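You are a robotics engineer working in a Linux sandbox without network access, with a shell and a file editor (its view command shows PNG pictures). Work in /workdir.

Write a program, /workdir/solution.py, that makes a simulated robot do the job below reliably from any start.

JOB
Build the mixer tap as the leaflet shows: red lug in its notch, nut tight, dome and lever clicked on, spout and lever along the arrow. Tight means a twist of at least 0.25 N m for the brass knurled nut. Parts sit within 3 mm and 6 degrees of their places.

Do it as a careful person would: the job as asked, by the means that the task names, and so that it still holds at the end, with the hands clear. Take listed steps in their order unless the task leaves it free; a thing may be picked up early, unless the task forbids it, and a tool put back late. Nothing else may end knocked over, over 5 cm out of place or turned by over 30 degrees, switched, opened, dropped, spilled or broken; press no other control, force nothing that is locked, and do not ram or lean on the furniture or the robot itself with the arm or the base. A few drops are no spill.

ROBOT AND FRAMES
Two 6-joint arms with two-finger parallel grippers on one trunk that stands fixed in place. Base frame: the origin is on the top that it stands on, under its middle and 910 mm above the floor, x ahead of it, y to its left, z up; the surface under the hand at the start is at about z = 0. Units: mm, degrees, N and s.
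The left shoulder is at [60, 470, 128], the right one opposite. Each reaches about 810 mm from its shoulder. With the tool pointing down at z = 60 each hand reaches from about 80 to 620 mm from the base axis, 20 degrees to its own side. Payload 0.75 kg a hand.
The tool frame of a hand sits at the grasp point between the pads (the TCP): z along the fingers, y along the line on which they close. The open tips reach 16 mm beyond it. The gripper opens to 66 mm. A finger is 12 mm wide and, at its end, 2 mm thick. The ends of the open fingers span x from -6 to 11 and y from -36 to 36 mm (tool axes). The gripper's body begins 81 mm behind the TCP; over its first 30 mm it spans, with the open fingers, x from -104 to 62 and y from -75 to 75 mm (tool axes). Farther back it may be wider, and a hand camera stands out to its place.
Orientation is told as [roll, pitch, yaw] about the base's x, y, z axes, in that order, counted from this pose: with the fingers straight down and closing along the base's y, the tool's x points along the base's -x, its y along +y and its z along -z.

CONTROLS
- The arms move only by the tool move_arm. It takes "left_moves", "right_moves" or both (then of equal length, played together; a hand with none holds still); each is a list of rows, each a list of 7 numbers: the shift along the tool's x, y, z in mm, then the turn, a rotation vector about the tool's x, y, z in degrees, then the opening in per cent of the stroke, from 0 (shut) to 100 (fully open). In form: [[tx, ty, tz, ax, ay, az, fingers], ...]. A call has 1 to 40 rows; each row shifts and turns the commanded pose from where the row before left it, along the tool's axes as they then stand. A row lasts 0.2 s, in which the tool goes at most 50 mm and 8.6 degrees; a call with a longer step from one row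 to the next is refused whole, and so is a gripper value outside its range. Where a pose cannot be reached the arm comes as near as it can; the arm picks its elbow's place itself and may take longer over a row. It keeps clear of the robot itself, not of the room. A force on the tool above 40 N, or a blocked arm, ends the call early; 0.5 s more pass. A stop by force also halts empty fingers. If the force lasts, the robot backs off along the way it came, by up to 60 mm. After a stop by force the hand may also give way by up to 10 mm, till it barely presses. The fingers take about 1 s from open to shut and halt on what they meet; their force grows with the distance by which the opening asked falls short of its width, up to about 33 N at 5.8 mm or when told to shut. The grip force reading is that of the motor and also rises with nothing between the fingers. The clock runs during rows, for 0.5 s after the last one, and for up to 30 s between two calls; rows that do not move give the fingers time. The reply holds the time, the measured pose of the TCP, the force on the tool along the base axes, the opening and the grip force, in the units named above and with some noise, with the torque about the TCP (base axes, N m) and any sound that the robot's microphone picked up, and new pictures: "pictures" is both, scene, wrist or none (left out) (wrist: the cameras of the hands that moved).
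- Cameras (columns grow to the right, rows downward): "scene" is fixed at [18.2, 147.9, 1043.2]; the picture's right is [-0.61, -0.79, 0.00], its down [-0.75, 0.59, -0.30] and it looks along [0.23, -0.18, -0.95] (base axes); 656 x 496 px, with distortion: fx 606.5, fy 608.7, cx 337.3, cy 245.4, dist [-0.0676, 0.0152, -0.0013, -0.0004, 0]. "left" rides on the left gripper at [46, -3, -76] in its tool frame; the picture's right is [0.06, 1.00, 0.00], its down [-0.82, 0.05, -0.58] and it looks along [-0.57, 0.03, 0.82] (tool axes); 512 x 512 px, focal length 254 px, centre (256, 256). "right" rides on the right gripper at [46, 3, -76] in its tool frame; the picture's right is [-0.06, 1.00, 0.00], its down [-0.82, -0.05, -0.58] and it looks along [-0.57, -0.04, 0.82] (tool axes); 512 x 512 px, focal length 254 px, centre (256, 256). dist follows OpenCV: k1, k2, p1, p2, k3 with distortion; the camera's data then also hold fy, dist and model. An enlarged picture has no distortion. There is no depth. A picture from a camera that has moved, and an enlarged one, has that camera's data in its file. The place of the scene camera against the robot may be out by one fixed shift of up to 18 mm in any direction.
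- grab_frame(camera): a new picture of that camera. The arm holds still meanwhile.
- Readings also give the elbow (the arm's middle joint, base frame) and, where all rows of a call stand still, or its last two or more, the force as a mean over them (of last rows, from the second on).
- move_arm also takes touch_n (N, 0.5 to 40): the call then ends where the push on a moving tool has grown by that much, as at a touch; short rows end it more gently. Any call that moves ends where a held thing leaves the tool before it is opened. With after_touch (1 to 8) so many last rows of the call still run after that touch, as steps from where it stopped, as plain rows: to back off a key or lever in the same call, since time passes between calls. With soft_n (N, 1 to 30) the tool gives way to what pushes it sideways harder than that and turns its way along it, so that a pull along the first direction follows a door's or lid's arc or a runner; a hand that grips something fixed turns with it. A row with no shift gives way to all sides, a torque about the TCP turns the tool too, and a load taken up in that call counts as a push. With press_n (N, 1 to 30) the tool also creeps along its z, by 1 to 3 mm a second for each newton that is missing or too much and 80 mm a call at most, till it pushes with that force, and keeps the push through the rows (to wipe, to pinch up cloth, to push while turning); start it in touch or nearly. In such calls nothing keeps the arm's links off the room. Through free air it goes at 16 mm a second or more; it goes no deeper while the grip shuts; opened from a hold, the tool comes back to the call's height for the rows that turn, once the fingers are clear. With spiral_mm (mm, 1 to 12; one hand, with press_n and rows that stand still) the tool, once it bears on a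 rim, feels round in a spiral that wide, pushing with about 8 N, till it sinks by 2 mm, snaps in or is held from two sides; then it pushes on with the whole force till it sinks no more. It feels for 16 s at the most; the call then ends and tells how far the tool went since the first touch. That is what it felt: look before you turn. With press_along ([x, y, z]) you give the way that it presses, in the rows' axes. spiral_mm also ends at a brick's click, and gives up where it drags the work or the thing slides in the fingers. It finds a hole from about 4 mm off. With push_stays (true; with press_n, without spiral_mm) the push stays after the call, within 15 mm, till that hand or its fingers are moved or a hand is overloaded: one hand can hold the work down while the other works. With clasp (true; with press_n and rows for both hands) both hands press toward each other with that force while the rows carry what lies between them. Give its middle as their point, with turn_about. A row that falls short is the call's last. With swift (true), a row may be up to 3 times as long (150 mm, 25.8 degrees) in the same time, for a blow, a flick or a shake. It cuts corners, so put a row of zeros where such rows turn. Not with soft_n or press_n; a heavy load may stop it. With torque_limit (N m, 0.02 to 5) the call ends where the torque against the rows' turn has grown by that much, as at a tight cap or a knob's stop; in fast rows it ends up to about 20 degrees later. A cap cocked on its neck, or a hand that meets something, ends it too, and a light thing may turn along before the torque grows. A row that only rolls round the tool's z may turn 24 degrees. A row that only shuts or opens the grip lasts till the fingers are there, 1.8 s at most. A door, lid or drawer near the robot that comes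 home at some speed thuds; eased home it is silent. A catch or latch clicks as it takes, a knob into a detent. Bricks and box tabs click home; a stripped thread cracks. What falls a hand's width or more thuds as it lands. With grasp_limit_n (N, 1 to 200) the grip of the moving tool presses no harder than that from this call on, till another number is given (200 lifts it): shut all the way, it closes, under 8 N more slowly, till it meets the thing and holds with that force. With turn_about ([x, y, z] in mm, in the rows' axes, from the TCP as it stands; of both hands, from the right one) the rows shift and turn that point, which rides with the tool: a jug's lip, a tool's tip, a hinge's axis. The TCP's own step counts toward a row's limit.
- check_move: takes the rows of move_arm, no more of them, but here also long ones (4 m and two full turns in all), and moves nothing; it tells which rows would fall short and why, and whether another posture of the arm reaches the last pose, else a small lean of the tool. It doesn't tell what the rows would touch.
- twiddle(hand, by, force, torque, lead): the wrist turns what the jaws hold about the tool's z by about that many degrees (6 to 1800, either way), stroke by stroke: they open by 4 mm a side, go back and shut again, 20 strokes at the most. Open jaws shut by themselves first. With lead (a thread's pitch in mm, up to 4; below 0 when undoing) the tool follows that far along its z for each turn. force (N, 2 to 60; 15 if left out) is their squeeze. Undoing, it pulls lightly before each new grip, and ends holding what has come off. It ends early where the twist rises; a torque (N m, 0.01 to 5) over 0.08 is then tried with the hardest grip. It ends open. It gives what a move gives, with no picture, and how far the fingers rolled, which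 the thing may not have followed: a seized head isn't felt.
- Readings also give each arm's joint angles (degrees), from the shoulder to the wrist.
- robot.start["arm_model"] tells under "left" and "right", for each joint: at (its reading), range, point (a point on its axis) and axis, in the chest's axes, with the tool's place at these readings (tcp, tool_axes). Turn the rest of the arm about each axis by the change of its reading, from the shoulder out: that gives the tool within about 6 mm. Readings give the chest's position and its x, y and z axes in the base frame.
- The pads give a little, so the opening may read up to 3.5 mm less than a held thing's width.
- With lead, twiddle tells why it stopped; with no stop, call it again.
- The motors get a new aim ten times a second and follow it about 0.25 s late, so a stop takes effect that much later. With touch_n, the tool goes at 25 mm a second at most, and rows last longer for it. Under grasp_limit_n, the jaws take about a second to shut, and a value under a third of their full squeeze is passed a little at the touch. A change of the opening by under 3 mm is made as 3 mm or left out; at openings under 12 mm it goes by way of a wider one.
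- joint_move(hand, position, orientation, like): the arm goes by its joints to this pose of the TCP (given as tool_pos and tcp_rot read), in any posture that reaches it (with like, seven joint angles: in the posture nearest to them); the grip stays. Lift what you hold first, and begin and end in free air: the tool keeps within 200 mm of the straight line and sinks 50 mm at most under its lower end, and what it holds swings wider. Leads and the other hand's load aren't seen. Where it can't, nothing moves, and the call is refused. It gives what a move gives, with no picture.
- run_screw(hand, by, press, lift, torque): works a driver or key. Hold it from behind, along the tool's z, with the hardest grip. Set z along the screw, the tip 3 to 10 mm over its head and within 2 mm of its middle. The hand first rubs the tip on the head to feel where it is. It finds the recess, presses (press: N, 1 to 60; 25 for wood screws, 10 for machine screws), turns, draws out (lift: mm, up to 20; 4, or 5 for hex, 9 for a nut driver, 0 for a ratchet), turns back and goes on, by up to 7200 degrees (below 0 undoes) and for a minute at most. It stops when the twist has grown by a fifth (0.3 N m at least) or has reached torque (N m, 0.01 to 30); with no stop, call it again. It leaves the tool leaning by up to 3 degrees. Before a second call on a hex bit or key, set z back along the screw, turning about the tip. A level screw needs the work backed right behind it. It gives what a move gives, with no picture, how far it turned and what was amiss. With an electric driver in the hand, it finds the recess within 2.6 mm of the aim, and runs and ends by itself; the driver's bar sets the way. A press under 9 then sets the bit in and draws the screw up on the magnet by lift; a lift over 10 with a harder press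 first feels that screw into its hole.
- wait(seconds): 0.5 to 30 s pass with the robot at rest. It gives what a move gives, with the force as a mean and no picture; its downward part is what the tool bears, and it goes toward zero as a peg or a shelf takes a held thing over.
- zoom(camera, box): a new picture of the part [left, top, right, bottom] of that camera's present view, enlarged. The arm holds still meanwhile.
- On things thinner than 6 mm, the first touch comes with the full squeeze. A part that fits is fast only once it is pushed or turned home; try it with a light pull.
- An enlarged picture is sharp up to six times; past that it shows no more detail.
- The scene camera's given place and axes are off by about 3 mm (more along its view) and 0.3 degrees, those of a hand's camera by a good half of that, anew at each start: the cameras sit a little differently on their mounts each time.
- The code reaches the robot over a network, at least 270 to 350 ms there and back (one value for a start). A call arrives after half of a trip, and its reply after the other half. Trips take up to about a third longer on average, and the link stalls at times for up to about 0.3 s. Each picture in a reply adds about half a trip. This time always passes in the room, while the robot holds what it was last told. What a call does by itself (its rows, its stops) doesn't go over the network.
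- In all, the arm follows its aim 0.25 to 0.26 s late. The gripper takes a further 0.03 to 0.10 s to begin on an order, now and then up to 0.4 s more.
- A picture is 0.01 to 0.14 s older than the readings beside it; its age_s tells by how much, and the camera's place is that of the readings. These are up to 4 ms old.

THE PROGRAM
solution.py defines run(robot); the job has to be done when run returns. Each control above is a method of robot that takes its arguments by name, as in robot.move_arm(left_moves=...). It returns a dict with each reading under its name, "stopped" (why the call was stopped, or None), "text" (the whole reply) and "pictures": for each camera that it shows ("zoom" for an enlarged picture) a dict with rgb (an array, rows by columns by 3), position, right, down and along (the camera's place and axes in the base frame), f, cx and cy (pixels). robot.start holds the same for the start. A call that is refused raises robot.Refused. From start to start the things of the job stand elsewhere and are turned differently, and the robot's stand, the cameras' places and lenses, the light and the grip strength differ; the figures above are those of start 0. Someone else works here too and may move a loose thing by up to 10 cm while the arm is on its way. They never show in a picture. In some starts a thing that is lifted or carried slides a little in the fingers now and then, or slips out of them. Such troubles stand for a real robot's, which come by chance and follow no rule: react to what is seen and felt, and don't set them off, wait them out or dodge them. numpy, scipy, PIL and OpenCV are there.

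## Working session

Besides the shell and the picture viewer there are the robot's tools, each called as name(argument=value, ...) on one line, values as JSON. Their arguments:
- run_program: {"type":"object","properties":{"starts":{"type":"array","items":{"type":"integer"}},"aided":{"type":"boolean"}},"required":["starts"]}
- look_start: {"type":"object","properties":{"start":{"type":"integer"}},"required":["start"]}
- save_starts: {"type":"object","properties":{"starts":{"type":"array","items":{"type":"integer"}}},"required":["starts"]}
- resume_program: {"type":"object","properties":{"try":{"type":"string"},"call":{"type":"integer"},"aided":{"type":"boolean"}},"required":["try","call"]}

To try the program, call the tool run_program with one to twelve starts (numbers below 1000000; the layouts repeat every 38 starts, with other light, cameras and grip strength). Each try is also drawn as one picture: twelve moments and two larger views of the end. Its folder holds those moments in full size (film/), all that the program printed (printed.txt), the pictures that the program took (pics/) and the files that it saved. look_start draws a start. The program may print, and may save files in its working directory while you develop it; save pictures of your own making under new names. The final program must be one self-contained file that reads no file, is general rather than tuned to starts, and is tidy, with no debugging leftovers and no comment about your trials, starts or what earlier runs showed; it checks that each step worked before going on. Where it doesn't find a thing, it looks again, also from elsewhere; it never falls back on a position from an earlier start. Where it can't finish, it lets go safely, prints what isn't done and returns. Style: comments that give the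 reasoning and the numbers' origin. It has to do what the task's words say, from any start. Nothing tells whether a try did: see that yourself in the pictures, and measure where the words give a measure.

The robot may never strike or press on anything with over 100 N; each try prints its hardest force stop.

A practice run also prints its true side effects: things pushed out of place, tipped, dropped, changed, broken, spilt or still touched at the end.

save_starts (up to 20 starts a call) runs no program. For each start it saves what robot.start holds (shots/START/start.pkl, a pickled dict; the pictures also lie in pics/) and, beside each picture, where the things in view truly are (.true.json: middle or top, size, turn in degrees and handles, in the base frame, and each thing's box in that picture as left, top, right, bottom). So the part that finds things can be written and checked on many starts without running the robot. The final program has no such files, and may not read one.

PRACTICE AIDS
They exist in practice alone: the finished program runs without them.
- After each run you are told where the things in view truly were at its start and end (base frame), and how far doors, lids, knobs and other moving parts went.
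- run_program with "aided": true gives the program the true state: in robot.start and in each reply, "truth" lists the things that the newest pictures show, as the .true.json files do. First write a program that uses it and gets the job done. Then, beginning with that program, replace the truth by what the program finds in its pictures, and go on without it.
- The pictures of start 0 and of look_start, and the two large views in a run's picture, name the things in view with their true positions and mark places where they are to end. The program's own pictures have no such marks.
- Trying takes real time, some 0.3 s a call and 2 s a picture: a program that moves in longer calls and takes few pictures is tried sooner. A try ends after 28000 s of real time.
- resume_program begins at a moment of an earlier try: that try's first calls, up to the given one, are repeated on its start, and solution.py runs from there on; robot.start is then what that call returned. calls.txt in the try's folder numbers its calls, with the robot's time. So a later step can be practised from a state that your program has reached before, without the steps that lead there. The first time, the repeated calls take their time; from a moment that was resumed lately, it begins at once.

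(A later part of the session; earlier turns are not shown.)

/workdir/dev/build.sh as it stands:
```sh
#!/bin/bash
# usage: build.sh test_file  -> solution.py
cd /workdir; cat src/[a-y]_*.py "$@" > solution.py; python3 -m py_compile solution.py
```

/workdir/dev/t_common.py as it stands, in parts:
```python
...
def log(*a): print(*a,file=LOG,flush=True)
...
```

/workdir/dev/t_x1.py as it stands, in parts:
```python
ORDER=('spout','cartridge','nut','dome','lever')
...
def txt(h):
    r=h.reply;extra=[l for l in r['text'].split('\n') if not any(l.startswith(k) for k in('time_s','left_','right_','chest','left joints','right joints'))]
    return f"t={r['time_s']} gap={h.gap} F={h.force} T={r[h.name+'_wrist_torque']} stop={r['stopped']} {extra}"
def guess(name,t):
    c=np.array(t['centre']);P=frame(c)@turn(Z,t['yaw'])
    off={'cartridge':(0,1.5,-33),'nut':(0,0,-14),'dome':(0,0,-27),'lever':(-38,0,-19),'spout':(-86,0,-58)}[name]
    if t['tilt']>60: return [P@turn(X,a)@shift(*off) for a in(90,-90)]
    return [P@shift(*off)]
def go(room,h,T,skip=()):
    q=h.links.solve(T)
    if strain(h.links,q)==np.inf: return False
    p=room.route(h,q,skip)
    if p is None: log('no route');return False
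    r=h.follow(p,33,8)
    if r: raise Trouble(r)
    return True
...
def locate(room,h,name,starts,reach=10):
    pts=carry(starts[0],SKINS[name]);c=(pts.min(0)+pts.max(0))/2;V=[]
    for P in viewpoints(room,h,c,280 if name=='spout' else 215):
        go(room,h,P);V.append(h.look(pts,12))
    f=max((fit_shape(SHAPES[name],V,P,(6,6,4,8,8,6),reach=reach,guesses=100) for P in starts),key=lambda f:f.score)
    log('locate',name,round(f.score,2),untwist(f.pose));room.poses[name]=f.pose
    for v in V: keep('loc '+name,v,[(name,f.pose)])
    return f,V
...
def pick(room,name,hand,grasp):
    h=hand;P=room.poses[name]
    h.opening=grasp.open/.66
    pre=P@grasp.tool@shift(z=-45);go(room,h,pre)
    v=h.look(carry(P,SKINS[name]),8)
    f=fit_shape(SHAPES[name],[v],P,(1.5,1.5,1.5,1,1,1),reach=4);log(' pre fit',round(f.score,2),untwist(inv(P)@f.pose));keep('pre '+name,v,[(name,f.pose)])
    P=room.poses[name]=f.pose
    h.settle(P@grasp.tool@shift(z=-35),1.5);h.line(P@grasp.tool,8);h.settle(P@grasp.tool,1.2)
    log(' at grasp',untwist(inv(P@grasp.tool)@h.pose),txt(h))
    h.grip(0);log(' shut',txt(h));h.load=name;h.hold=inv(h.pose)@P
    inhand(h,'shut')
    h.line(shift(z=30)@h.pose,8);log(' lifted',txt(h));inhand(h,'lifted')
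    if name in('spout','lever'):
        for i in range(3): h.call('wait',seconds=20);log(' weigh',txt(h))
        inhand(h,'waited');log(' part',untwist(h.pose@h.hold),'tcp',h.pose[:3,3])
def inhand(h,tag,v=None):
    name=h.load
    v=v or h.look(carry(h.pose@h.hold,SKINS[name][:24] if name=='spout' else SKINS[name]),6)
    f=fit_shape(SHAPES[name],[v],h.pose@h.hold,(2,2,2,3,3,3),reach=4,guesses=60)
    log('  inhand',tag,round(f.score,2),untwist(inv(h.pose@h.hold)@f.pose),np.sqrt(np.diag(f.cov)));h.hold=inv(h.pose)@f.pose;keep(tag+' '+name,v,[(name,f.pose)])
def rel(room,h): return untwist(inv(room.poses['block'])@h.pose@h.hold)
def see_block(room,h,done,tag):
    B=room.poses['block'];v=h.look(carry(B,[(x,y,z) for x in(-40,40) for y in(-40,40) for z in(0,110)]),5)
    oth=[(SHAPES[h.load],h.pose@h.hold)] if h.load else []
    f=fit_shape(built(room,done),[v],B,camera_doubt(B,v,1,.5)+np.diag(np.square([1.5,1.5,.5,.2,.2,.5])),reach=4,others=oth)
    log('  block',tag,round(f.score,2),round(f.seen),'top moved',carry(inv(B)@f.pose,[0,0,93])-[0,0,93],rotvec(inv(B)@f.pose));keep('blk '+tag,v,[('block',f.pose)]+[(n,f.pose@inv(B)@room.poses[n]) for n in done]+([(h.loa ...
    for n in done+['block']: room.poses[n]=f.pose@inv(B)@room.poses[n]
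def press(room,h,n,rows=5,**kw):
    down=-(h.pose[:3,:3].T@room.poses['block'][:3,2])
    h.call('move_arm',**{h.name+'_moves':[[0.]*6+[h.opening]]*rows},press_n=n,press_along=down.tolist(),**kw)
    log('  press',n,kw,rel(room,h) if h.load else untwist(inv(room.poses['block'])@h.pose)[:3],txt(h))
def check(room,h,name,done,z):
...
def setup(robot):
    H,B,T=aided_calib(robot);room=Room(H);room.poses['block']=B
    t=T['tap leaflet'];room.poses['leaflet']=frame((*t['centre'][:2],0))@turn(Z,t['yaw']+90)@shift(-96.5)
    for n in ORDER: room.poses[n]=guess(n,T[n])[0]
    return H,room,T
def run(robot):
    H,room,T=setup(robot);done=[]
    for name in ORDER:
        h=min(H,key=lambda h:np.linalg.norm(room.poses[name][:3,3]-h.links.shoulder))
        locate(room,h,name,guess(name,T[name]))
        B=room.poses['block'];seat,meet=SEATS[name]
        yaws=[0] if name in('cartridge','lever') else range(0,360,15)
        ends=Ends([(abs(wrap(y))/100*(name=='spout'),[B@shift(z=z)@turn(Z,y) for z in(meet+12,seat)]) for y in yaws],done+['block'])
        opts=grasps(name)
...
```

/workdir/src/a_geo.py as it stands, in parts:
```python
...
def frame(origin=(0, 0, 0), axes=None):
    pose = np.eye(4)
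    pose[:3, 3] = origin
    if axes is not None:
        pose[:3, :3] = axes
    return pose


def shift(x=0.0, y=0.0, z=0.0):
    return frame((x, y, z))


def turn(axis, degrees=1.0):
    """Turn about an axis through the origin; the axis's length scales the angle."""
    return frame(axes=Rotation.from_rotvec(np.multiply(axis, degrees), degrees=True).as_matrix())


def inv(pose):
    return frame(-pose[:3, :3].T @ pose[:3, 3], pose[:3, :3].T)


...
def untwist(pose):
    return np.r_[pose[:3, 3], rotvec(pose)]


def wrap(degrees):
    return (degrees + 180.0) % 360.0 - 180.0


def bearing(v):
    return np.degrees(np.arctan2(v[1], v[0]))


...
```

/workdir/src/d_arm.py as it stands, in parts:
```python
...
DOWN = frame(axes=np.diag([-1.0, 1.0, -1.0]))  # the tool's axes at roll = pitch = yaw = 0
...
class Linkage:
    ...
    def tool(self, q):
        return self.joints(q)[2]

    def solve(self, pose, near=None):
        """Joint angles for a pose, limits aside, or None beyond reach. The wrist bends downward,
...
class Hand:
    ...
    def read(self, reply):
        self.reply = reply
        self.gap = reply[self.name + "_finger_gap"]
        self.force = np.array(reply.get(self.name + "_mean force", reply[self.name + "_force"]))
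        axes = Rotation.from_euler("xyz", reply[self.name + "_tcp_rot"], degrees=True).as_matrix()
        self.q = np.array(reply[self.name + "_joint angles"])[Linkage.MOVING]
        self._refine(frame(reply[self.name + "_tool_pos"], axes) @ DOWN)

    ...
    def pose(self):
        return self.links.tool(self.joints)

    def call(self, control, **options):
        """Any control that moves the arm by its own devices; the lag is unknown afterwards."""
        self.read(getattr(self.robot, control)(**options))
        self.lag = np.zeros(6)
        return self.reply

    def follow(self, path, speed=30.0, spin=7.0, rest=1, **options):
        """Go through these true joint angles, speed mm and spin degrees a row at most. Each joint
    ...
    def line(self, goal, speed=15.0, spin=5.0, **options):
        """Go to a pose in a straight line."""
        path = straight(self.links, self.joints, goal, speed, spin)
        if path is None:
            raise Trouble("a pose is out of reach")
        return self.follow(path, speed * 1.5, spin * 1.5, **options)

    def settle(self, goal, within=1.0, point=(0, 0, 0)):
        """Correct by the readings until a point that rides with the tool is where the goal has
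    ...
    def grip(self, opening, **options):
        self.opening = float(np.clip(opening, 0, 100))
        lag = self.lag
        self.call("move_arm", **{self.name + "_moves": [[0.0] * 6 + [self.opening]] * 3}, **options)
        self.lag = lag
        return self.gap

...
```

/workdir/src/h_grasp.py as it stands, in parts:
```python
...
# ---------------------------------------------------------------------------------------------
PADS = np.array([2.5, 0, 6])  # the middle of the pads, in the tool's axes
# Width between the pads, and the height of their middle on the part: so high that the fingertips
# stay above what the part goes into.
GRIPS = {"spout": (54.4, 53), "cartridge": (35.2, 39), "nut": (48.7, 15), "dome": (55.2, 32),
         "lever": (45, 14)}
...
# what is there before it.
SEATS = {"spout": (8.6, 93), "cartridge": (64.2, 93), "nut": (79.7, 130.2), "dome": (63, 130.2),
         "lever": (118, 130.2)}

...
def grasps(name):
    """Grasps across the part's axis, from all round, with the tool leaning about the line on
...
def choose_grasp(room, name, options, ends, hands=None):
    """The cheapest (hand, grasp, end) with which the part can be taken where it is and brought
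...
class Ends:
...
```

View /workdir/v/p.png

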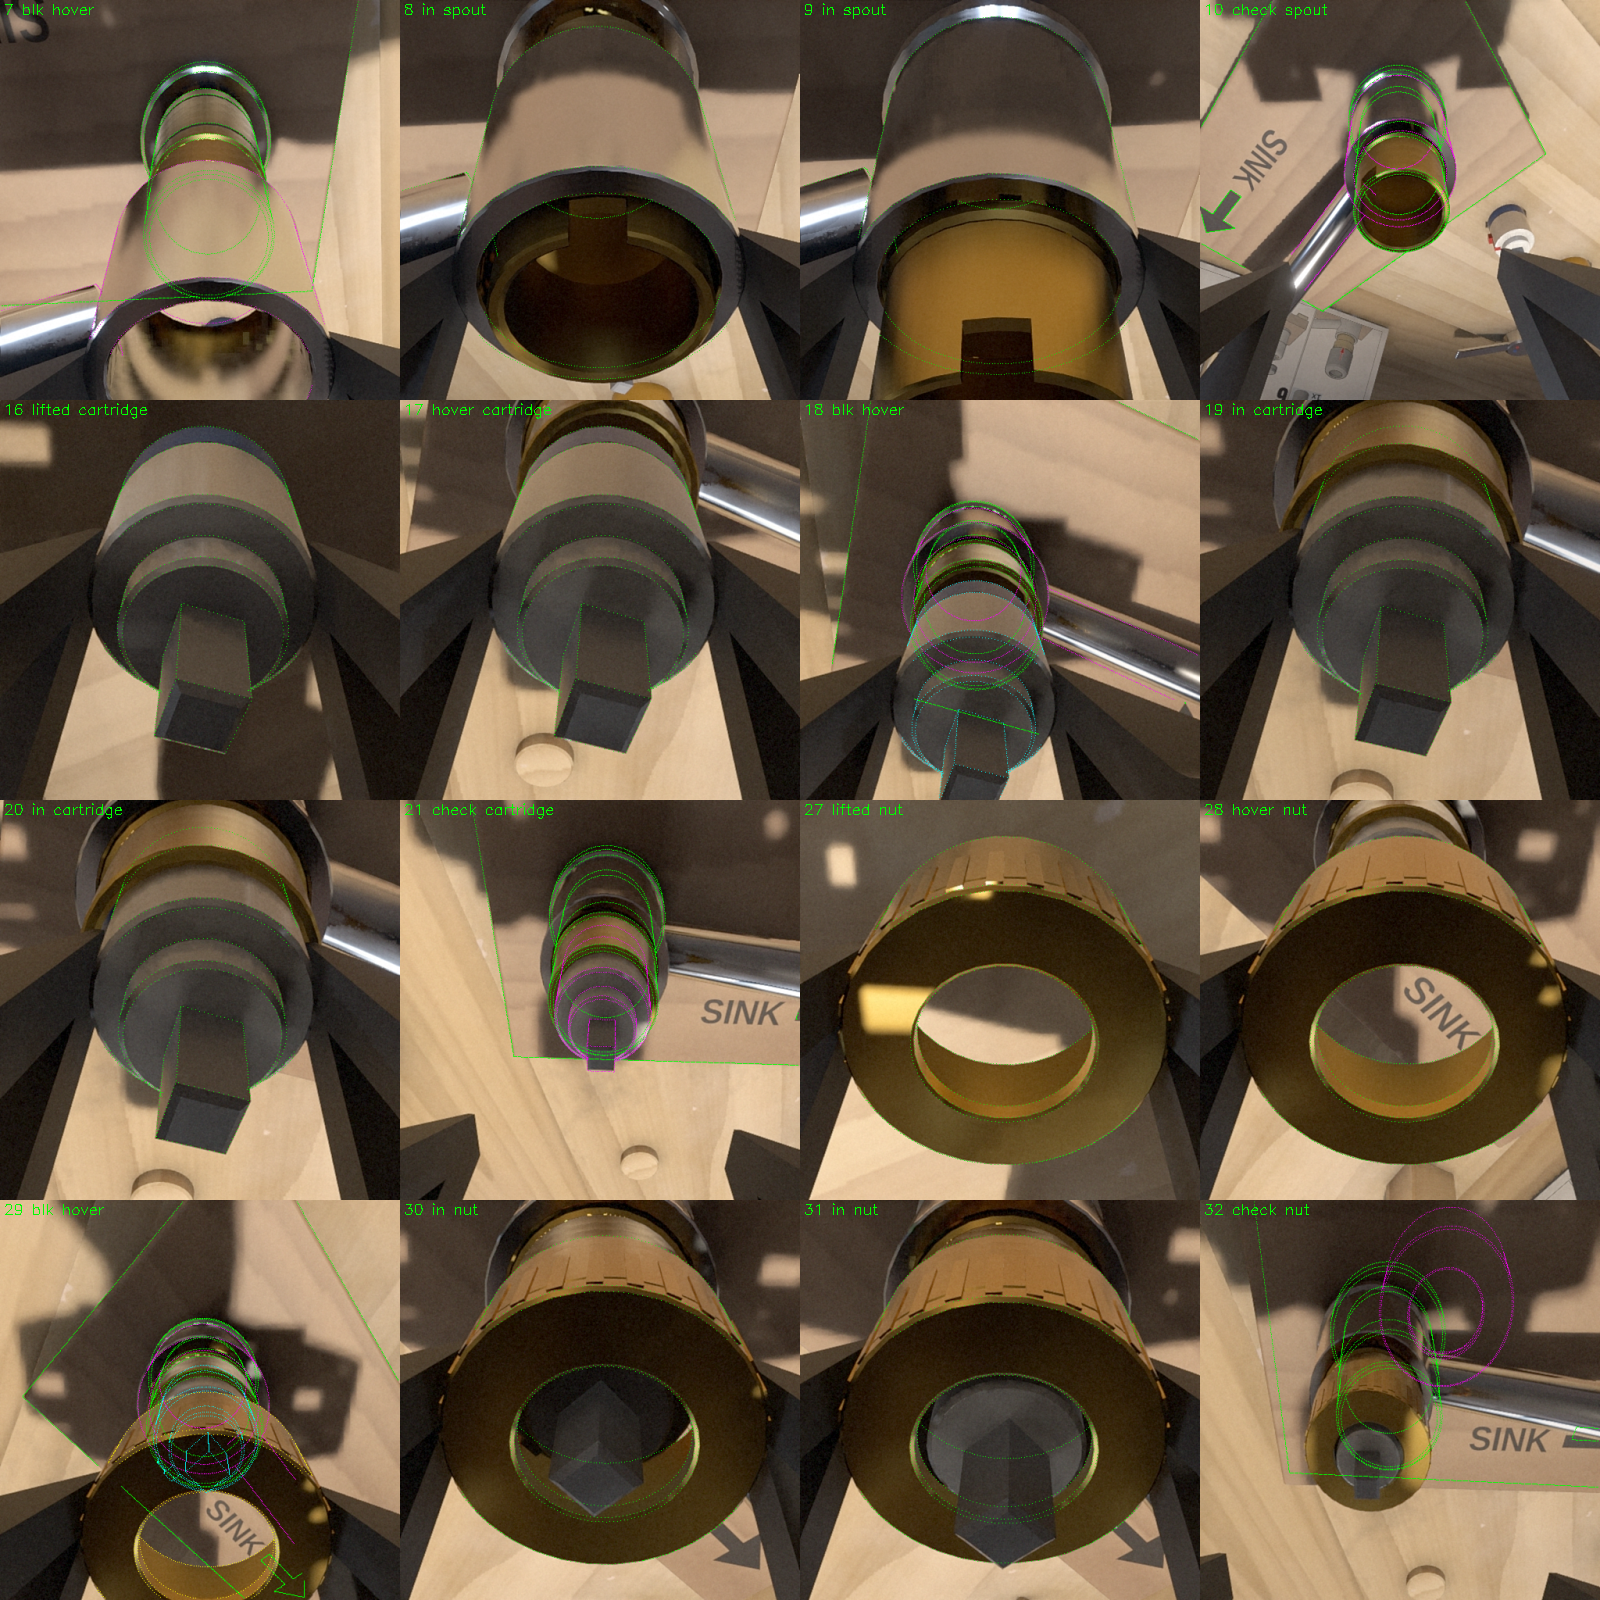

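```bash
cd /workdir; python3 - <<'EOF'
s=open('src/h_grasp.py').read()
s=s.replace('''SEATS = {"spout": (8.6, 93), "cartridge": (64.2, 93), "nut": (79.7, 130.2), "dome": (63, 130.2),
         "lever": (118, 130.2)}''','''SEATS = {"spout": (9, 93), "cartridge": (64.6, 93), "nut": (80.3, 130.6), "dome": (63, 130.6),
         "lever": (118, 130.6)}''').replace('"cartridge": (35.2, 39)','"cartridge": (35.2, 40)')
s=s.replace("PADS = np.array([2.5, 0, 6])","PADS = np.array([1.5, 0, 6])")
open('src/h_grasp.py','w').write(s)
s=open('dev/t_x1.py').read()
s=s.replace("down=-(h.pose[:3,:3].T@room.poses['block'][:3,2])","down=-(h.links.tool(h.q)[:3,:3].T@room.poses['block'][:3,2])")
s=s.replace("if name in('spout','lever'):\n        for i in range(3)","if 0:\n        for i in range(3)")
s=s.replace("extra=[l for l in r['text'].split('\\n') if not any(l.startswith(k) for k in('time_s',","extra=[l for l in r['text'].split('\\n') if not any(l.startswith(k) for k in('time_s','stops so','stopped in',")
s=s[:s.index("def run(robot):")]
s+='''
def tz(h): return np.array(h.reply[h.name+'_wrist_torque'])@h.links.tool(h.q)[:3,2]
def screw(room,h,lean=0):
    B=room.poses['block'];z=rel(room,h)[2]
    at=lambda a,z:room.poses['block']@shift(z=z+15)@turn(Z,a)@turn(Y,lean)@DOWN@shift(0,0,-6)
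    az=lambda:bearing((inv(room.poses['block'])@h.pose)[:3,1])-90
    rad=bearing(B[:3,3]-h.links.shoulder)-bearing(B[:3,0]);span=150 if lean==0 else 40
    def path(a0,a1,z0,z1):
        n=int(abs(a1-a0)/7)+1;p=[h.joints]
        for k in range(1,n+1): p.append(h.links.solve(at(a0+(a1-a0)*k/n,z0+(z1-z0)*k/n),p[-1]))
        return p[1:]
    total=0
    for i in range(8):
        a=rad+wrap(az()-rad)
        h.grip(100);h.follow(path(a,rad+span,z,z),30,8);h.settle(at(rad+span,z),1)
        h.load='nut';h.hold=inv(h.pose)@room.poses['block']@shift(z=z);inhand(h,'open');z=rel(room,h)[2];log(' nut at',rel(room,h)[:5])
        room.poses['block']=room.poses['block']@shift(*rel(room,h)[:2])
        h.settle(at(rad+span,z),1);h.grip(0);log('  shut',txt(h))
        a=rad+span;tight=False
        while a>rad-span+1:
            r=h.follow(path(a,a-50,z,z-1.5*50/360),30,8,rest=1,torque_limit=.3);z-=1.5*50/360
            b=rad+wrap(az()-rad);total+=a-b;a-=50;log('   turned',round(total),round(b-a,1),'tz',round(tz(h),2),rel(room,h)[:3],txt(h))
            if r or tz(h)>.3 or tz(h)<-.3: tight=True;break
        if tight:
            for k in range(25):
                b=az();h.call('move_arm',**{h.name+'_moves':[[0,0,0,0,0,2.,0],[0.]*7,[0.]*7]});log('   step',round(wrap(b-az()),2),'tz',round(tz(h),2),txt(h))
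                if abs(tz(h))>.6: break
            return
def run(robot):
    H,room,T=setup(robot);done=[]
    for name in ORDER:
        h=min(H,key=lambda h:np.linalg.norm(room.poses[name][:3,3]-h.links.shoulder))
        locate(room,h,name,guess(name,T[name]))
        B=room.poses['block'];seat,meet=SEATS[name]
        yaws=[0] if name in('cartridge','lever') else range(0,360,15)
        ends=Ends([(abs(wrap(y))/100*(name=='spout'),[B@shift(z=z)@turn(Z,y) for z in(meet+12,seat)]) for y in yaws],done+['block'])
        opts=grasps(name)
        hand,grasp,end=choose_grasp(room,name,opts,ends,[h]);log('grasp',hand.name,untwist(grasp.tool@inv(DOWN)),grasp.cost)
        yaw=bearing((inv(B)@end)[:3,0])
        pick(room,name,h,grasp)
        aim=lambda z:room.poses['block']@shift(z=z)@turn(Z,yaw)@inv(h.hold)
        go(room,h,aim(meet+12));inhand(h,'hover');see_block(room,h,done,'hover')
        if name in('nut','dome'):
            h.settle(aim(meet+5),1.2,h.hold[:3,3]);meet=109 if name=='dome' else 105
        h.settle(aim(meet+4),.8,h.hold[:3,3]);log(' above',rel(room,h),txt(h))
        if name=='nut': meet=93
        press(room,h,4,12)
        if rel(room,h)[2]>meet-4: press(room,h,6,5,spiral_mm=3)
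        for k in range(4):
            z=rel(room,h)[2];press(room,h,5,10)
            if z-rel(room,h)[2]<1: break
        inhand(h,'in')
        if name in('spout','dome','lever'):
            for n in (10,14,18,22,26,30):
                press(room,h,n,6)
                if 'heard' in h.reply['text']: break
            inhand(h,'home')
        if name=='nut': screw(room,h)
        else: press(room,h,1,8)
        room.poses[name]=h.pose@h.hold
        h.grip(grasp.open/.66);h.load=None;log(' open',txt(h))
        h.line(h.pose@shift(z=-30),8)
        check(room,h,name,done,seat+20);done.append(name)
        if room.poses[name][2,3]-room.poses['block'][2,3]-seat>6: return
        if name=='spout': go(room,h,frame([300,h.side*470,280])@DOWN)
    go(room,h,frame([300,h.side*470,280])@DOWN)
'''
open('dev/t_x1.py','w').write(s)
EOF
dev/build.sh dev/t_common.py dev/t_x1.py
```

```text
(no output)
```

run_program(starts=[13], aided=true)

```text
start 13: the program ran to its end; ended at 548 s after 266 calls; force stops 0; side effects: none; picture: runs/015_start13/film.png
truly, at the start (base frame, mm): tap body block middle [297.0, 7.0, 84.0], turned -18.0 degrees; tap cartridge middle [281.0, 172.0, 42.0], turned 44.0 degrees; swivel spout middle [289.0, -200.0, 67.0], turned -2.0 degrees; brass knurled nut middle [297.0, 290.0, 23.0], turned -3.0 degrees; chrome dome cover middle [163.0, 291.0, 36.0], turned 82.0 degrees; tap lever middle [437.0, 307.0, 28.0], turned -64.0 degrees; tap parts board middle [291.0, 0.0, 40.0], turned -92.0 degrees; tap leaflet middle [589.0, -48.0, 133.0], turned -93.0 degrees
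truly, at the end (base frame, mm): tap body block middle [297.0, 8.0, 84.0], turned -18.0 degrees; tap cartridge middle [240.0, 25.0, 164.0], turned -16.0 degrees; swivel spout middle [323.0, 2.0, 133.0], turned -16.0 degrees; brass knurled nut middle [240.0, 26.0, 161.0], turned -11.0 degrees; chrome dome cover middle [240.0, 26.0, 157.0], turned 72.0 degrees; tap lever middle [277.0, 15.0, 205.0], turned -17.0 degrees
```

```bash
cd /workdir; tail -n +12 $(ls -d runs/*_start13 | tail -1)/log.txt | grep -v 'pre fit\|at grasp\| lifted\|^ shut\|inhand shut' | sed 's/stop=None//; s/; the commanded pose is now the measured one//' | cut -c1-260
```

```text
locate spout 0.43 [ 211.32 -194.5     9.67    0.34   -0.7    -2.59]
grasp right [ 0.    0.65 59.15  6.28 -6.28 89.84] 0.1322314049586777
  inhand hover 0.55 [ 0.4  -0.29  0.11 -0.24 -0.41  0.04] [0.14 0.13 0.14 0.13 0.2  0.46]
  block hover 0.54 582 top moved [-0.38 -0.45 -0.74] [ 0.08 -0.45 -0.07]
 above [ 0.36  0.13 98.95  0.33  0.09 -0.08] t=92.5 gap=52.8 F=[ 0.4  2.6 -0.5] T=[-0.02, 0.28, 0.0]  []
  press 4 {} [-0.1   0.43 62.81 -0.28  0.15 -0.11] t=95.8 gap=52.8 F=[1.89 5.12 0.69] T=[-0.24, 0.34, 0.02]  []
  press 5 {} [ 0.01  0.19 43.37 -0.57  0.12 -0.04] t=98.6 gap=52.8 F=[1.58 4.36 0.06] T=[-0.08, 0.28, -0.04]  []
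  press 5 {} [-0.24 -0.35 19.57 -0.57  0.12  0.03] t=101.5 gap=52.8 F=[1.42 3.4  0.18] T=[-0.01, 0.29, -0.03]  []
  press 5 {} [-0.16 -0.19 14.3  -0.37  0.13  0.02] t=104.3 gap=52.8 F=[ 0.07 -0.65  2.37] T=[0.08, 0.22, -0.04]  []
  press 5 {} [-0.36 -0.13 11.33 -0.17  0.15  0.01] t=107.2 gap=52.8 F=[-0.44 -1.47  2.81] T=[0.03, 0.08, -0.03]  []
  inhand in 0.28 [-0.27 -0.33 -0.37 -0.88  0.02  2.22] [0.16 0.16 0.32 0.16 0.21 0.49]
  press 10 {} [-0.31  0.32 10.   -0.73 -0.11  2.29] t=109.8 gap=52.8 F=[-1.4  -2.65  7.65] T=[-0.39, 0.13, 0.0]  []
  press 14 {} [-0.37  1.03 10.   -0.13 -0.08  2.38] t=111.9 gap=52.8 F=[-1.18 -3.18 10.89] T=[-0.38, 0.27, 0.0]  []
  press 18 {} [-0.41  1.64 10.    0.47 -0.04  2.37] t=113.9 gap=52.8 F=[-2.18 -6.36 14.6 ] T=[-0.39, 0.29, 0.01]  []
  press 22 {} [-0.38  2.25  9.88  0.98 -0.11  2.35] t=116.0 gap=52.8 F=[-3.24 -9.41 18.2 ] T=[-0.36, 0.31, 0.04]  []
  press 26 {} [-0.42  2.14  8.77  1.47 -0.08  2.34] t=118.0 gap=52.8 F=[ -4.52 -12.07  23.1 ] T=[-0.37, 0.12, -0.01]  ['heard: snap']
  inhand home 0.34 [ 0.13 -1.73  0.46 -1.31  0.08  0.75] [0.15 0.15 0.34 0.15 0.2  0.49]
  press 1 {} [-0.38 -0.63  8.97 -1.34  0.1   2.94] t=121.0 gap=52.8 F=[-3.06 -7.32  3.84] T=[0.18, -0.14, -0.04]  []
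 open t=122.7 gap=65.7 F=[-1.98 -3.11  2.52] T=[-0.09, -0.05, -0.1]  []
check spout 0.39 [-0.08  1.12  0.28 -0.14 -0.11  0.02] 0.46 [-0.75 -2.22  8.54 -2.78  0.73  0.98]
locate cartridge 0.4 [282.91 175.21   9.9   -0.93   0.23  43.95]
grasp left [  0.39  -1.45  46.     0.     0.   -75.  ] 0.0
  inhand hover 0.66 [ 0.02 -0.02 -0.16  0.09  0.01 -0.12] [0.12 0.12 0.34 0.25 0.17 0.95]
  block hover 0.41 836 top moved [0.25 0.21 0.46] [-0.32  0.45 -0.17]
 above [-0.34 -0.05 97.59  0.01 -0.07 -0.17] t=177.8 gap=33.2 F=[-0.3  0.2 -2.7] T=[-0.06, -0.04, -0.02]  []
  press 4 {} [ 0.49 -1.26 88.35 -0.67 -0.58 -0.14] t=181.1 gap=33.2 F=[ 1.93 -4.2   2.86] T=[0.13, 0.03, 0.01]  []
  press 5 {} [ 0.76 -1.39 65.65 -1.1  -0.91 -0.11] t=183.9 gap=33.2 F=[ 1.22 -3.07  2.63] T=[0.38, 0.23, 0.0]  []
  press 5 {} [ 0.83 -1.37 65.64 -1.07 -1.01 -0.11] t=186.8 gap=33.2 F=[ 1.37 -2.76  6.54] T=[0.2, 0.14, -0.01]  []
  inhand in 0.46 [-0.03  0.13 -0.08  0.35  0.1   0.21] [0.18 0.17 0.34 0.3  0.23 1.16]
  press 1 {} [ 0.41 -0.95 65.56 -0.75 -0.81  0.11] t=189.8 gap=33.2 F=[ 0.73 -1.01  1.88] T=[0.14, 0.07, -0.01]  []
 open t=192.1 gap=57.4 F=[-0.52  1.17 -0.57] T=[-0.07, -0.06, 0.01]  []
check cartridge 0.34 [0.64 0.42 1.7  0.18 0.27 0.35] 0.39 [-0.23  0.08 64.09 -0.02 -0.4   0.98]
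locate nut 0.53 [299.61 292.28   8.85  -0.51   0.03  -3.  ]
grasp left [  0.75  -1.3   21.     0.     0.   -60.  ] 0.0
  inhand hover 0.71 [-0.04  0.09  0.05  0.16  0.01 -0.  ] [0.11 0.12 0.15 0.22 0.26 3.  ]
  block hover 0.41 889 top moved [-0.06 -0.27 -1.97] [-0.06  0.26 -0.3 ]
 above [  0.03  -0.43 107.71  -0.07  -0.03  14.77] t=244.8 gap=46.2 F=[ 3.2 -6.8  0.8] T=[0.05, 0.06, -0.02]  []
  press 4 {} [-0.71 -0.31 85.9  -0.31 -0.37 14.8 ] t=248.1 gap=46.2 F=[ 2.31 -5.4   1.17] T=[0.14, 0.07, 0.01]  []
  press 5 {} [-0.66 -0.34 85.9  -0.77 -0.6  14.8 ] t=251.0 gap=46.2 F=[ 1.67 -3.88  5.45] T=[0.31, 0.0, 0.02]  []
  inhand in 0.62 [-0.1   0.14 -0.13  0.69  0.26 -0.  ] [0.14 0.14 0.16 0.26 0.32 3.  ]
  inhand open 0.62 [-1.09  0.02 -0.03  0.14 -0.17  0.  ] [0.13 0.13 0.14 0.24 0.33 3.  ]
 nut at [-0.57  0.1  85.88  0.15 -0.26]
  shut t=262.5 gap=46.4 F=[-2.51  4.85 -0.47] T=[-0.2, -0.13, 0.06]  []
   turned 49 0.5 tz -0.03 [-0.91  0.23 86.16] t=265.2 gap=46.4 F=[-1.5  3.9  2.2] T=[0.11, -0.04, 0.03]  []
   turned 100 -0.1 tz -0.07 [-0.49  0.26 85.86] t=267.8 gap=46.4 F=[-0.1 -0.2 -1.7] T=[0.34, -0.21, 0.07]  []
   turned 150 -0.1 tz -0.05 [-0.09  0.12 85.65] t=270.5 gap=46.4 F=[-0.7 -0.1 -1.9] T=[0.09, -0.31, 0.05]  []
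   turned 200 -0.3 tz -0.08 [ 0.12 -0.3  85.46] t=273.2 gap=46.4 F=[-3.2  4.1 -4.8] T=[-0.17, -0.23, 0.08]  []
   turned 250 -0.3 tz -0.04 [-0.19 -0.52 85.26] t=275.8 gap=46.4 F=[-3.7  5.9 -8.3] T=[0.03, -0.11, 0.04]  []
   turned 300 0.1 tz -0.04 [-0.48 -0.57 85.06] t=278.5 gap=46.4 F=[-2.3  2.7 -3.2] T=[0.34, -0.08, 0.04]  []
  inhand open 0.62 [-0.2  -0.32 -0.13  0.13 -0.15 -0.  ] [0.12 0.13 0.13 0.23 0.31 3.  ]
 nut at [ 0.07 -0.17 84.4   0.1  -0.22]
  shut t=305.8 gap=46.4 F=[ 1.62 -3.55 -0.22] T=[0.08, 0.04, -0.02]  []
   turned 350 0.3 tz -0.05 [-0.44 -0.67 86.7 ] t=308.4 gap=46.4 F=[1.1 2.2 0. ] T=[0.41, 0.15, 0.05]  []
   turned 400 0.2 tz -0.03 [-1.04 -0.4  86.5 ] t=311.1 gap=46.4 F=[-2.3  5.4  0.8] T=[0.04, -0.18, 0.03]  []
   turned 450 -0.1 tz -0.03 [-1.03  0.1  86.39] t=313.7 gap=46.4 F=[ 1.7 -2.2 -0.6] T=[0.12, -0.08, 0.03]  []
   turned 500 0.0 tz -0.07 [-0.57  0.63 85.89] t=316.4 gap=46.4 F=[-0.5  0.5  1.2] T=[0.27, 0.35, 0.07]  []
   turned 550 -0.2 tz -0.07 [ 0.01  0.6  85.69] t=319.1 gap=46.2 F=[-1.6  2.   1.7] T=[0.34, 0.13, 0.07]  []
   turned 600 -0.4 tz -0.07 [ 0.36 -0.24 85.39] t=321.7 gap=46.2 F=[-1.9  2.2  3.3] T=[-0.01, 0.21, 0.07]  []
  inhand open 0.59 [-0.27  0.03  0.12  0.05 -0.26  0.  ] [0.13 0.13 0.14 0.24 0.32 3.  ]
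 nut at [ 0.27 -0.08 83.54  0.06 -0.25]
  shut t=340.5 gap=46.2 F=[-0.25  0.95  1.12] T=[-0.07, 0.12, 0.0]  []
   turned 650 0.4 tz -0.05 [-0.88  0.09 83.07] t=343.1 gap=46.2 F=[ 0.   2.8 -3.9] T=[0.31, 0.02, 0.05]  []
   turned 700 0.0 tz -0.03 [-0.84  0.   83.07] t=345.8 gap=46.2 F=[-0.2  2.   0.6] T=[0.47, -0.11, 0.03]  []
   turned 750 -0.2 tz -0.06 [-0.68  0.04 82.96] t=348.4 gap=46.2 F=[-0.9  1.1 -4.2] T=[0.04, -0.24, 0.06]  []
   turned 800 -0.2 tz -0.03 [-0.33  0.08 82.66] t=351.1 gap=46.2 F=[-1.   1.8 -6.4] T=[-0.3, -0.29, 0.03]  []
   turned 850 -0.2 tz -0.06 [-0.2  -0.16 82.46] t=353.8 gap=46.2 F=[ 1.6 -3.6  2.4] T=[0.61, -0.03, 0.06]  []
   turned 900 -0.3 tz -0.04 [-0.14 -0.3  82.36] t=356.4 gap=46.2 F=[-1.4 -1.1 -5.5] T=[0.29, -0.17, 0.04]  []
  inhand open 0.6 [-0.52 -0.33 -0.22 -0.02 -0.3  -0.  ] [0.13 0.13 0.14 0.24 0.33 3.  ]
 nut at [-0.12 -0.03 82.05  0.03 -0.32]
  shut t=374.0 gap=46.2 F=[-1.34  4.17  0.43] T=[-0.16, 0.15, -0.01]  []
   turned 950 0.6 tz -0.06 [-0.8  -0.43 81.76] t=376.7 gap=46.2 F=[ 1.  -0.4  8.9] T=[0.51, 0.36, 0.06]  []
   turned 1000 0.0 tz -0.08 [-0.68 -0.06 81.56] t=379.3 gap=46.2 F=[-1.6  3.3  3.9] T=[0.18, -0.06, 0.08]  []
   turned 1050 -0.5 tz -0.04 [-0.32  0.11 81.36] t=382.0 gap=46.2 F=[-0.1  2.   9.5] T=[0.19, 0.24, 0.04]  []
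   turned 1086 14.7 tz 0.39 [ 0.05 -0.01 81.27] t=384.3 gap=46.2 F=[-0.1  0.8 -1.7] T=[-0.13, -0.34, -0.39] stop=stopped in row 8 (left hand): the torque grew by the amount asked []
   step -0.1 tz 0.1 t=385.7 gap=46.2 F=[-1.13  1.33 -4.68] T=[-0.3, -0.42, -0.1]  []
   step 0.0 tz -0.17 t=387.2 gap=46.2 F=[ 0.57 -1.96  4.02] T=[0.2, 0.28, 0.17]  []
   step 0.1 tz -0.46 t=388.6 gap=46.2 F=[-1.05  0.95  0.18] T=[0.02, 0.23, 0.46]  []
   step 0.1 tz -0.73 t=390.1 gap=46.2 F=[-0.5  -2.03  3.47] T=[0.21, 0.27, 0.73]  []
 open t=391.9 gap=65.9 F=[-0.31  0.15  0.22] T=[-0.07, -0.06, 0.02]  []
check nut 0.35 [ 2.15  0.82  0.7   0.33 -0.52  0.14] 0.47 [ -0.82   0.13  81.59   0.15   0.28 174.16]
locate dome 0.58 [165.28 291.81  10.38  -0.27   0.37  82.  ]
grasp left [  -1.06   -1.06   38.     -0.     -0.   -135.  ] 0.0
  inhand hover 0.78 [ 0.02 -0.11 -0.01 -0.13 -0.01 -0.  ] [0.13 0.13 0.15 0.16 0.16 3.  ]
  block hover 0.43 674 top moved [-0.35 -0.6  -0.99] [-0.28  0.44 -0.06]
 above [  0.43  -0.2  113.68   0.04   0.16  89.97] t=433.4 gap=53.0 F=[ 3.6 -7.7  1.9] T=[0.11, -0.01, 0.01]  []
  press 4 {} [-0.11  0.06 81.17  0.28 -0.16 90.21] t=436.7 gap=53.0 F=[ 2.48 -6.76  1.88] T=[0.08, 0.0, 0.01]  []
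  press 5 {} [-0.44 -0.19 65.84 -0.62  0.04 90.23] t=439.5 gap=53.0 F=[ 1.79 -5.09  3.09] T=[0.15, 0.03, 0.03]  []
  press 5 {} [-0.36 -0.33 65.83 -0.73  0.03 90.23] t=442.4 gap=53.0 F=[ 0.42 -2.48  6.54] T=[0.17, 0.08, -0.02]  []
  inhand in 0.49 [ 0.07  0.11  0.07  0.19 -0.15  0.  ] [0.17 0.18 0.17 0.23 0.23 3.  ]
  press 10 {} [-0.34 -0.37 65.67 -1.13  0.05 90.13] t=445.0 gap=53.0 F=[ 0.03 -1.31  9.38] T=[0.32, 0.1, -0.02]  []
  press 14 {} [-0.63 -0.34 64.66 -1.8   0.14 90.12] t=447.1 gap=53.0 F=[-0.66  0.37 13.21] T=[0.38, 0.05, -0.02]  ['heard: snap']
  inhand home 0.42 [ 0.2   0.11 -0.02  0.41 -0.54 -0.  ] [0.2  0.21 0.18 0.25 0.26 3.  ]
  press 1 {} [-0.68 -0.11 64.64 -0.72 -0.06 90.13] t=450.1 gap=53.0 F=[-1.23  0.8   1.94] T=[-0.03, -0.12, -0.02]  []
 open t=452.1 gap=65.9 F=[-0.44  1.2  -0.52] T=[-0.08, -0.05, 0.02]  []
check dome 0.35 [ 0.16  0.27  2.05  0.05 -0.3   0.2 ] 0.48 [-0.31 -0.06 63.05 -0.11  0.28 89.93]
locate lever 0.44 [422.53 346.23   8.31  -0.15   1.46 -63.93]
grasp left [ 1.3   0.75 20.    0.    0.   30.  ] 0.0
  inhand hover 0.52 [ 0.09 -0.   -0.2  -0.2  -0.13 -0.07] [0.17 0.18 0.24 0.52 0.23 0.21]
  block hover 0.48 495 top moved [ 0.13  0.24 -1.46] [ 0.16  0.1  -0.19]
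 above [ -0.09   0.36 136.48   0.08   0.07   0.07] t=497.8 gap=43.5 F=[ 0.   2.8 -3.1] T=[-0.02, 0.06, 0.02]  []
  press 4 {} [  1.47  -1.31 128.37  -0.67  -0.62   0.11] t=501.0 gap=43.5 F=[ 1.54 -2.84  3.74] T=[0.14, 0.06, 0.05]  []
  press 6 {'spiral_mm': 3} [ -0.41  -0.28 119.27  -0.78  -0.81   0.83] t=510.4 gap=43.3 F=[-0.44  1.55  6.96] T=[0.5, 0.11, 0.0] stop=stopped in row 5 (left hand): it sank and bears again, or is held from two sides ['the left tool went since the first touch: [
  press 5 {} [ -0.23  -0.43 119.57  -1.03  -0.97   0.84] t=513.2 gap=43.3 F=[ 1.67 -3.62  6.25] T=[0.39, 0.04, -0.02]  []
  inhand in 0.57 [-0.71 -0.25  1.2   0.14  0.65 -0.22] [0.21 0.21 0.28 0.56 0.26 0.2 ]
  press 10 {} [ -0.98  -0.72 121.16  -1.27  -0.67   0.63] t=515.9 gap=43.3 F=[ 1.58 -3.63  9.43] T=[0.63, 0.14, 0.03]  []
  press 14 {} [ -0.86  -1.11 119.66  -1.81  -1.13   0.64] t=517.9 gap=43.5 F=[ 1.68 -3.71 12.98] T=[0.73, 0.3, -0.03]  []
  press 18 {} [ -0.7   -1.3  119.36  -2.43  -1.63   0.66] t=520.0 gap=43.7 F=[ 1.62 -3.34 16.63] T=[0.52, 0.23, -0.05]  []
  press 22 {} [ -0.16  -1.37 118.47  -3.06  -2.14   0.67] t=522.0 gap=43.5 F=[ 0.8  -0.74 21.08] T=[0.42, 0.2, 0.05]  []
  press 26 {} [ -0.46  -0.95 117.57  -3.35  -2.44   0.58] t=524.1 gap=43.7 F=[ 0.03  1.6  25.87] T=[0.34, 0.22, -0.07]  ['heard: snap']
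  inhand home 0.56 [-0.13  0.33  1.35  3.01  1.72  0.39] [0.22 0.21 0.27 0.57 0.28 0.21]
  press 1 {} [ -0.84  -0.18 117.9    1.31   0.81   0.63] t=527.1 gap=42.8 F=[-0.73  1.78  5.9 ] T=[-0.13, -0.1, -0.08]  []
 open t=529.3 gap=65.7 F=[ 0.29 -0.56  0.09] T=[0.07, 0.0, -0.02]  []
check lever 0.4 [ 0.97 -0.13 -0.08  0.05 -0.5   0.09] 0.41 [ -0.74   0.6  120.57   0.64   1.57  -0.47]
```

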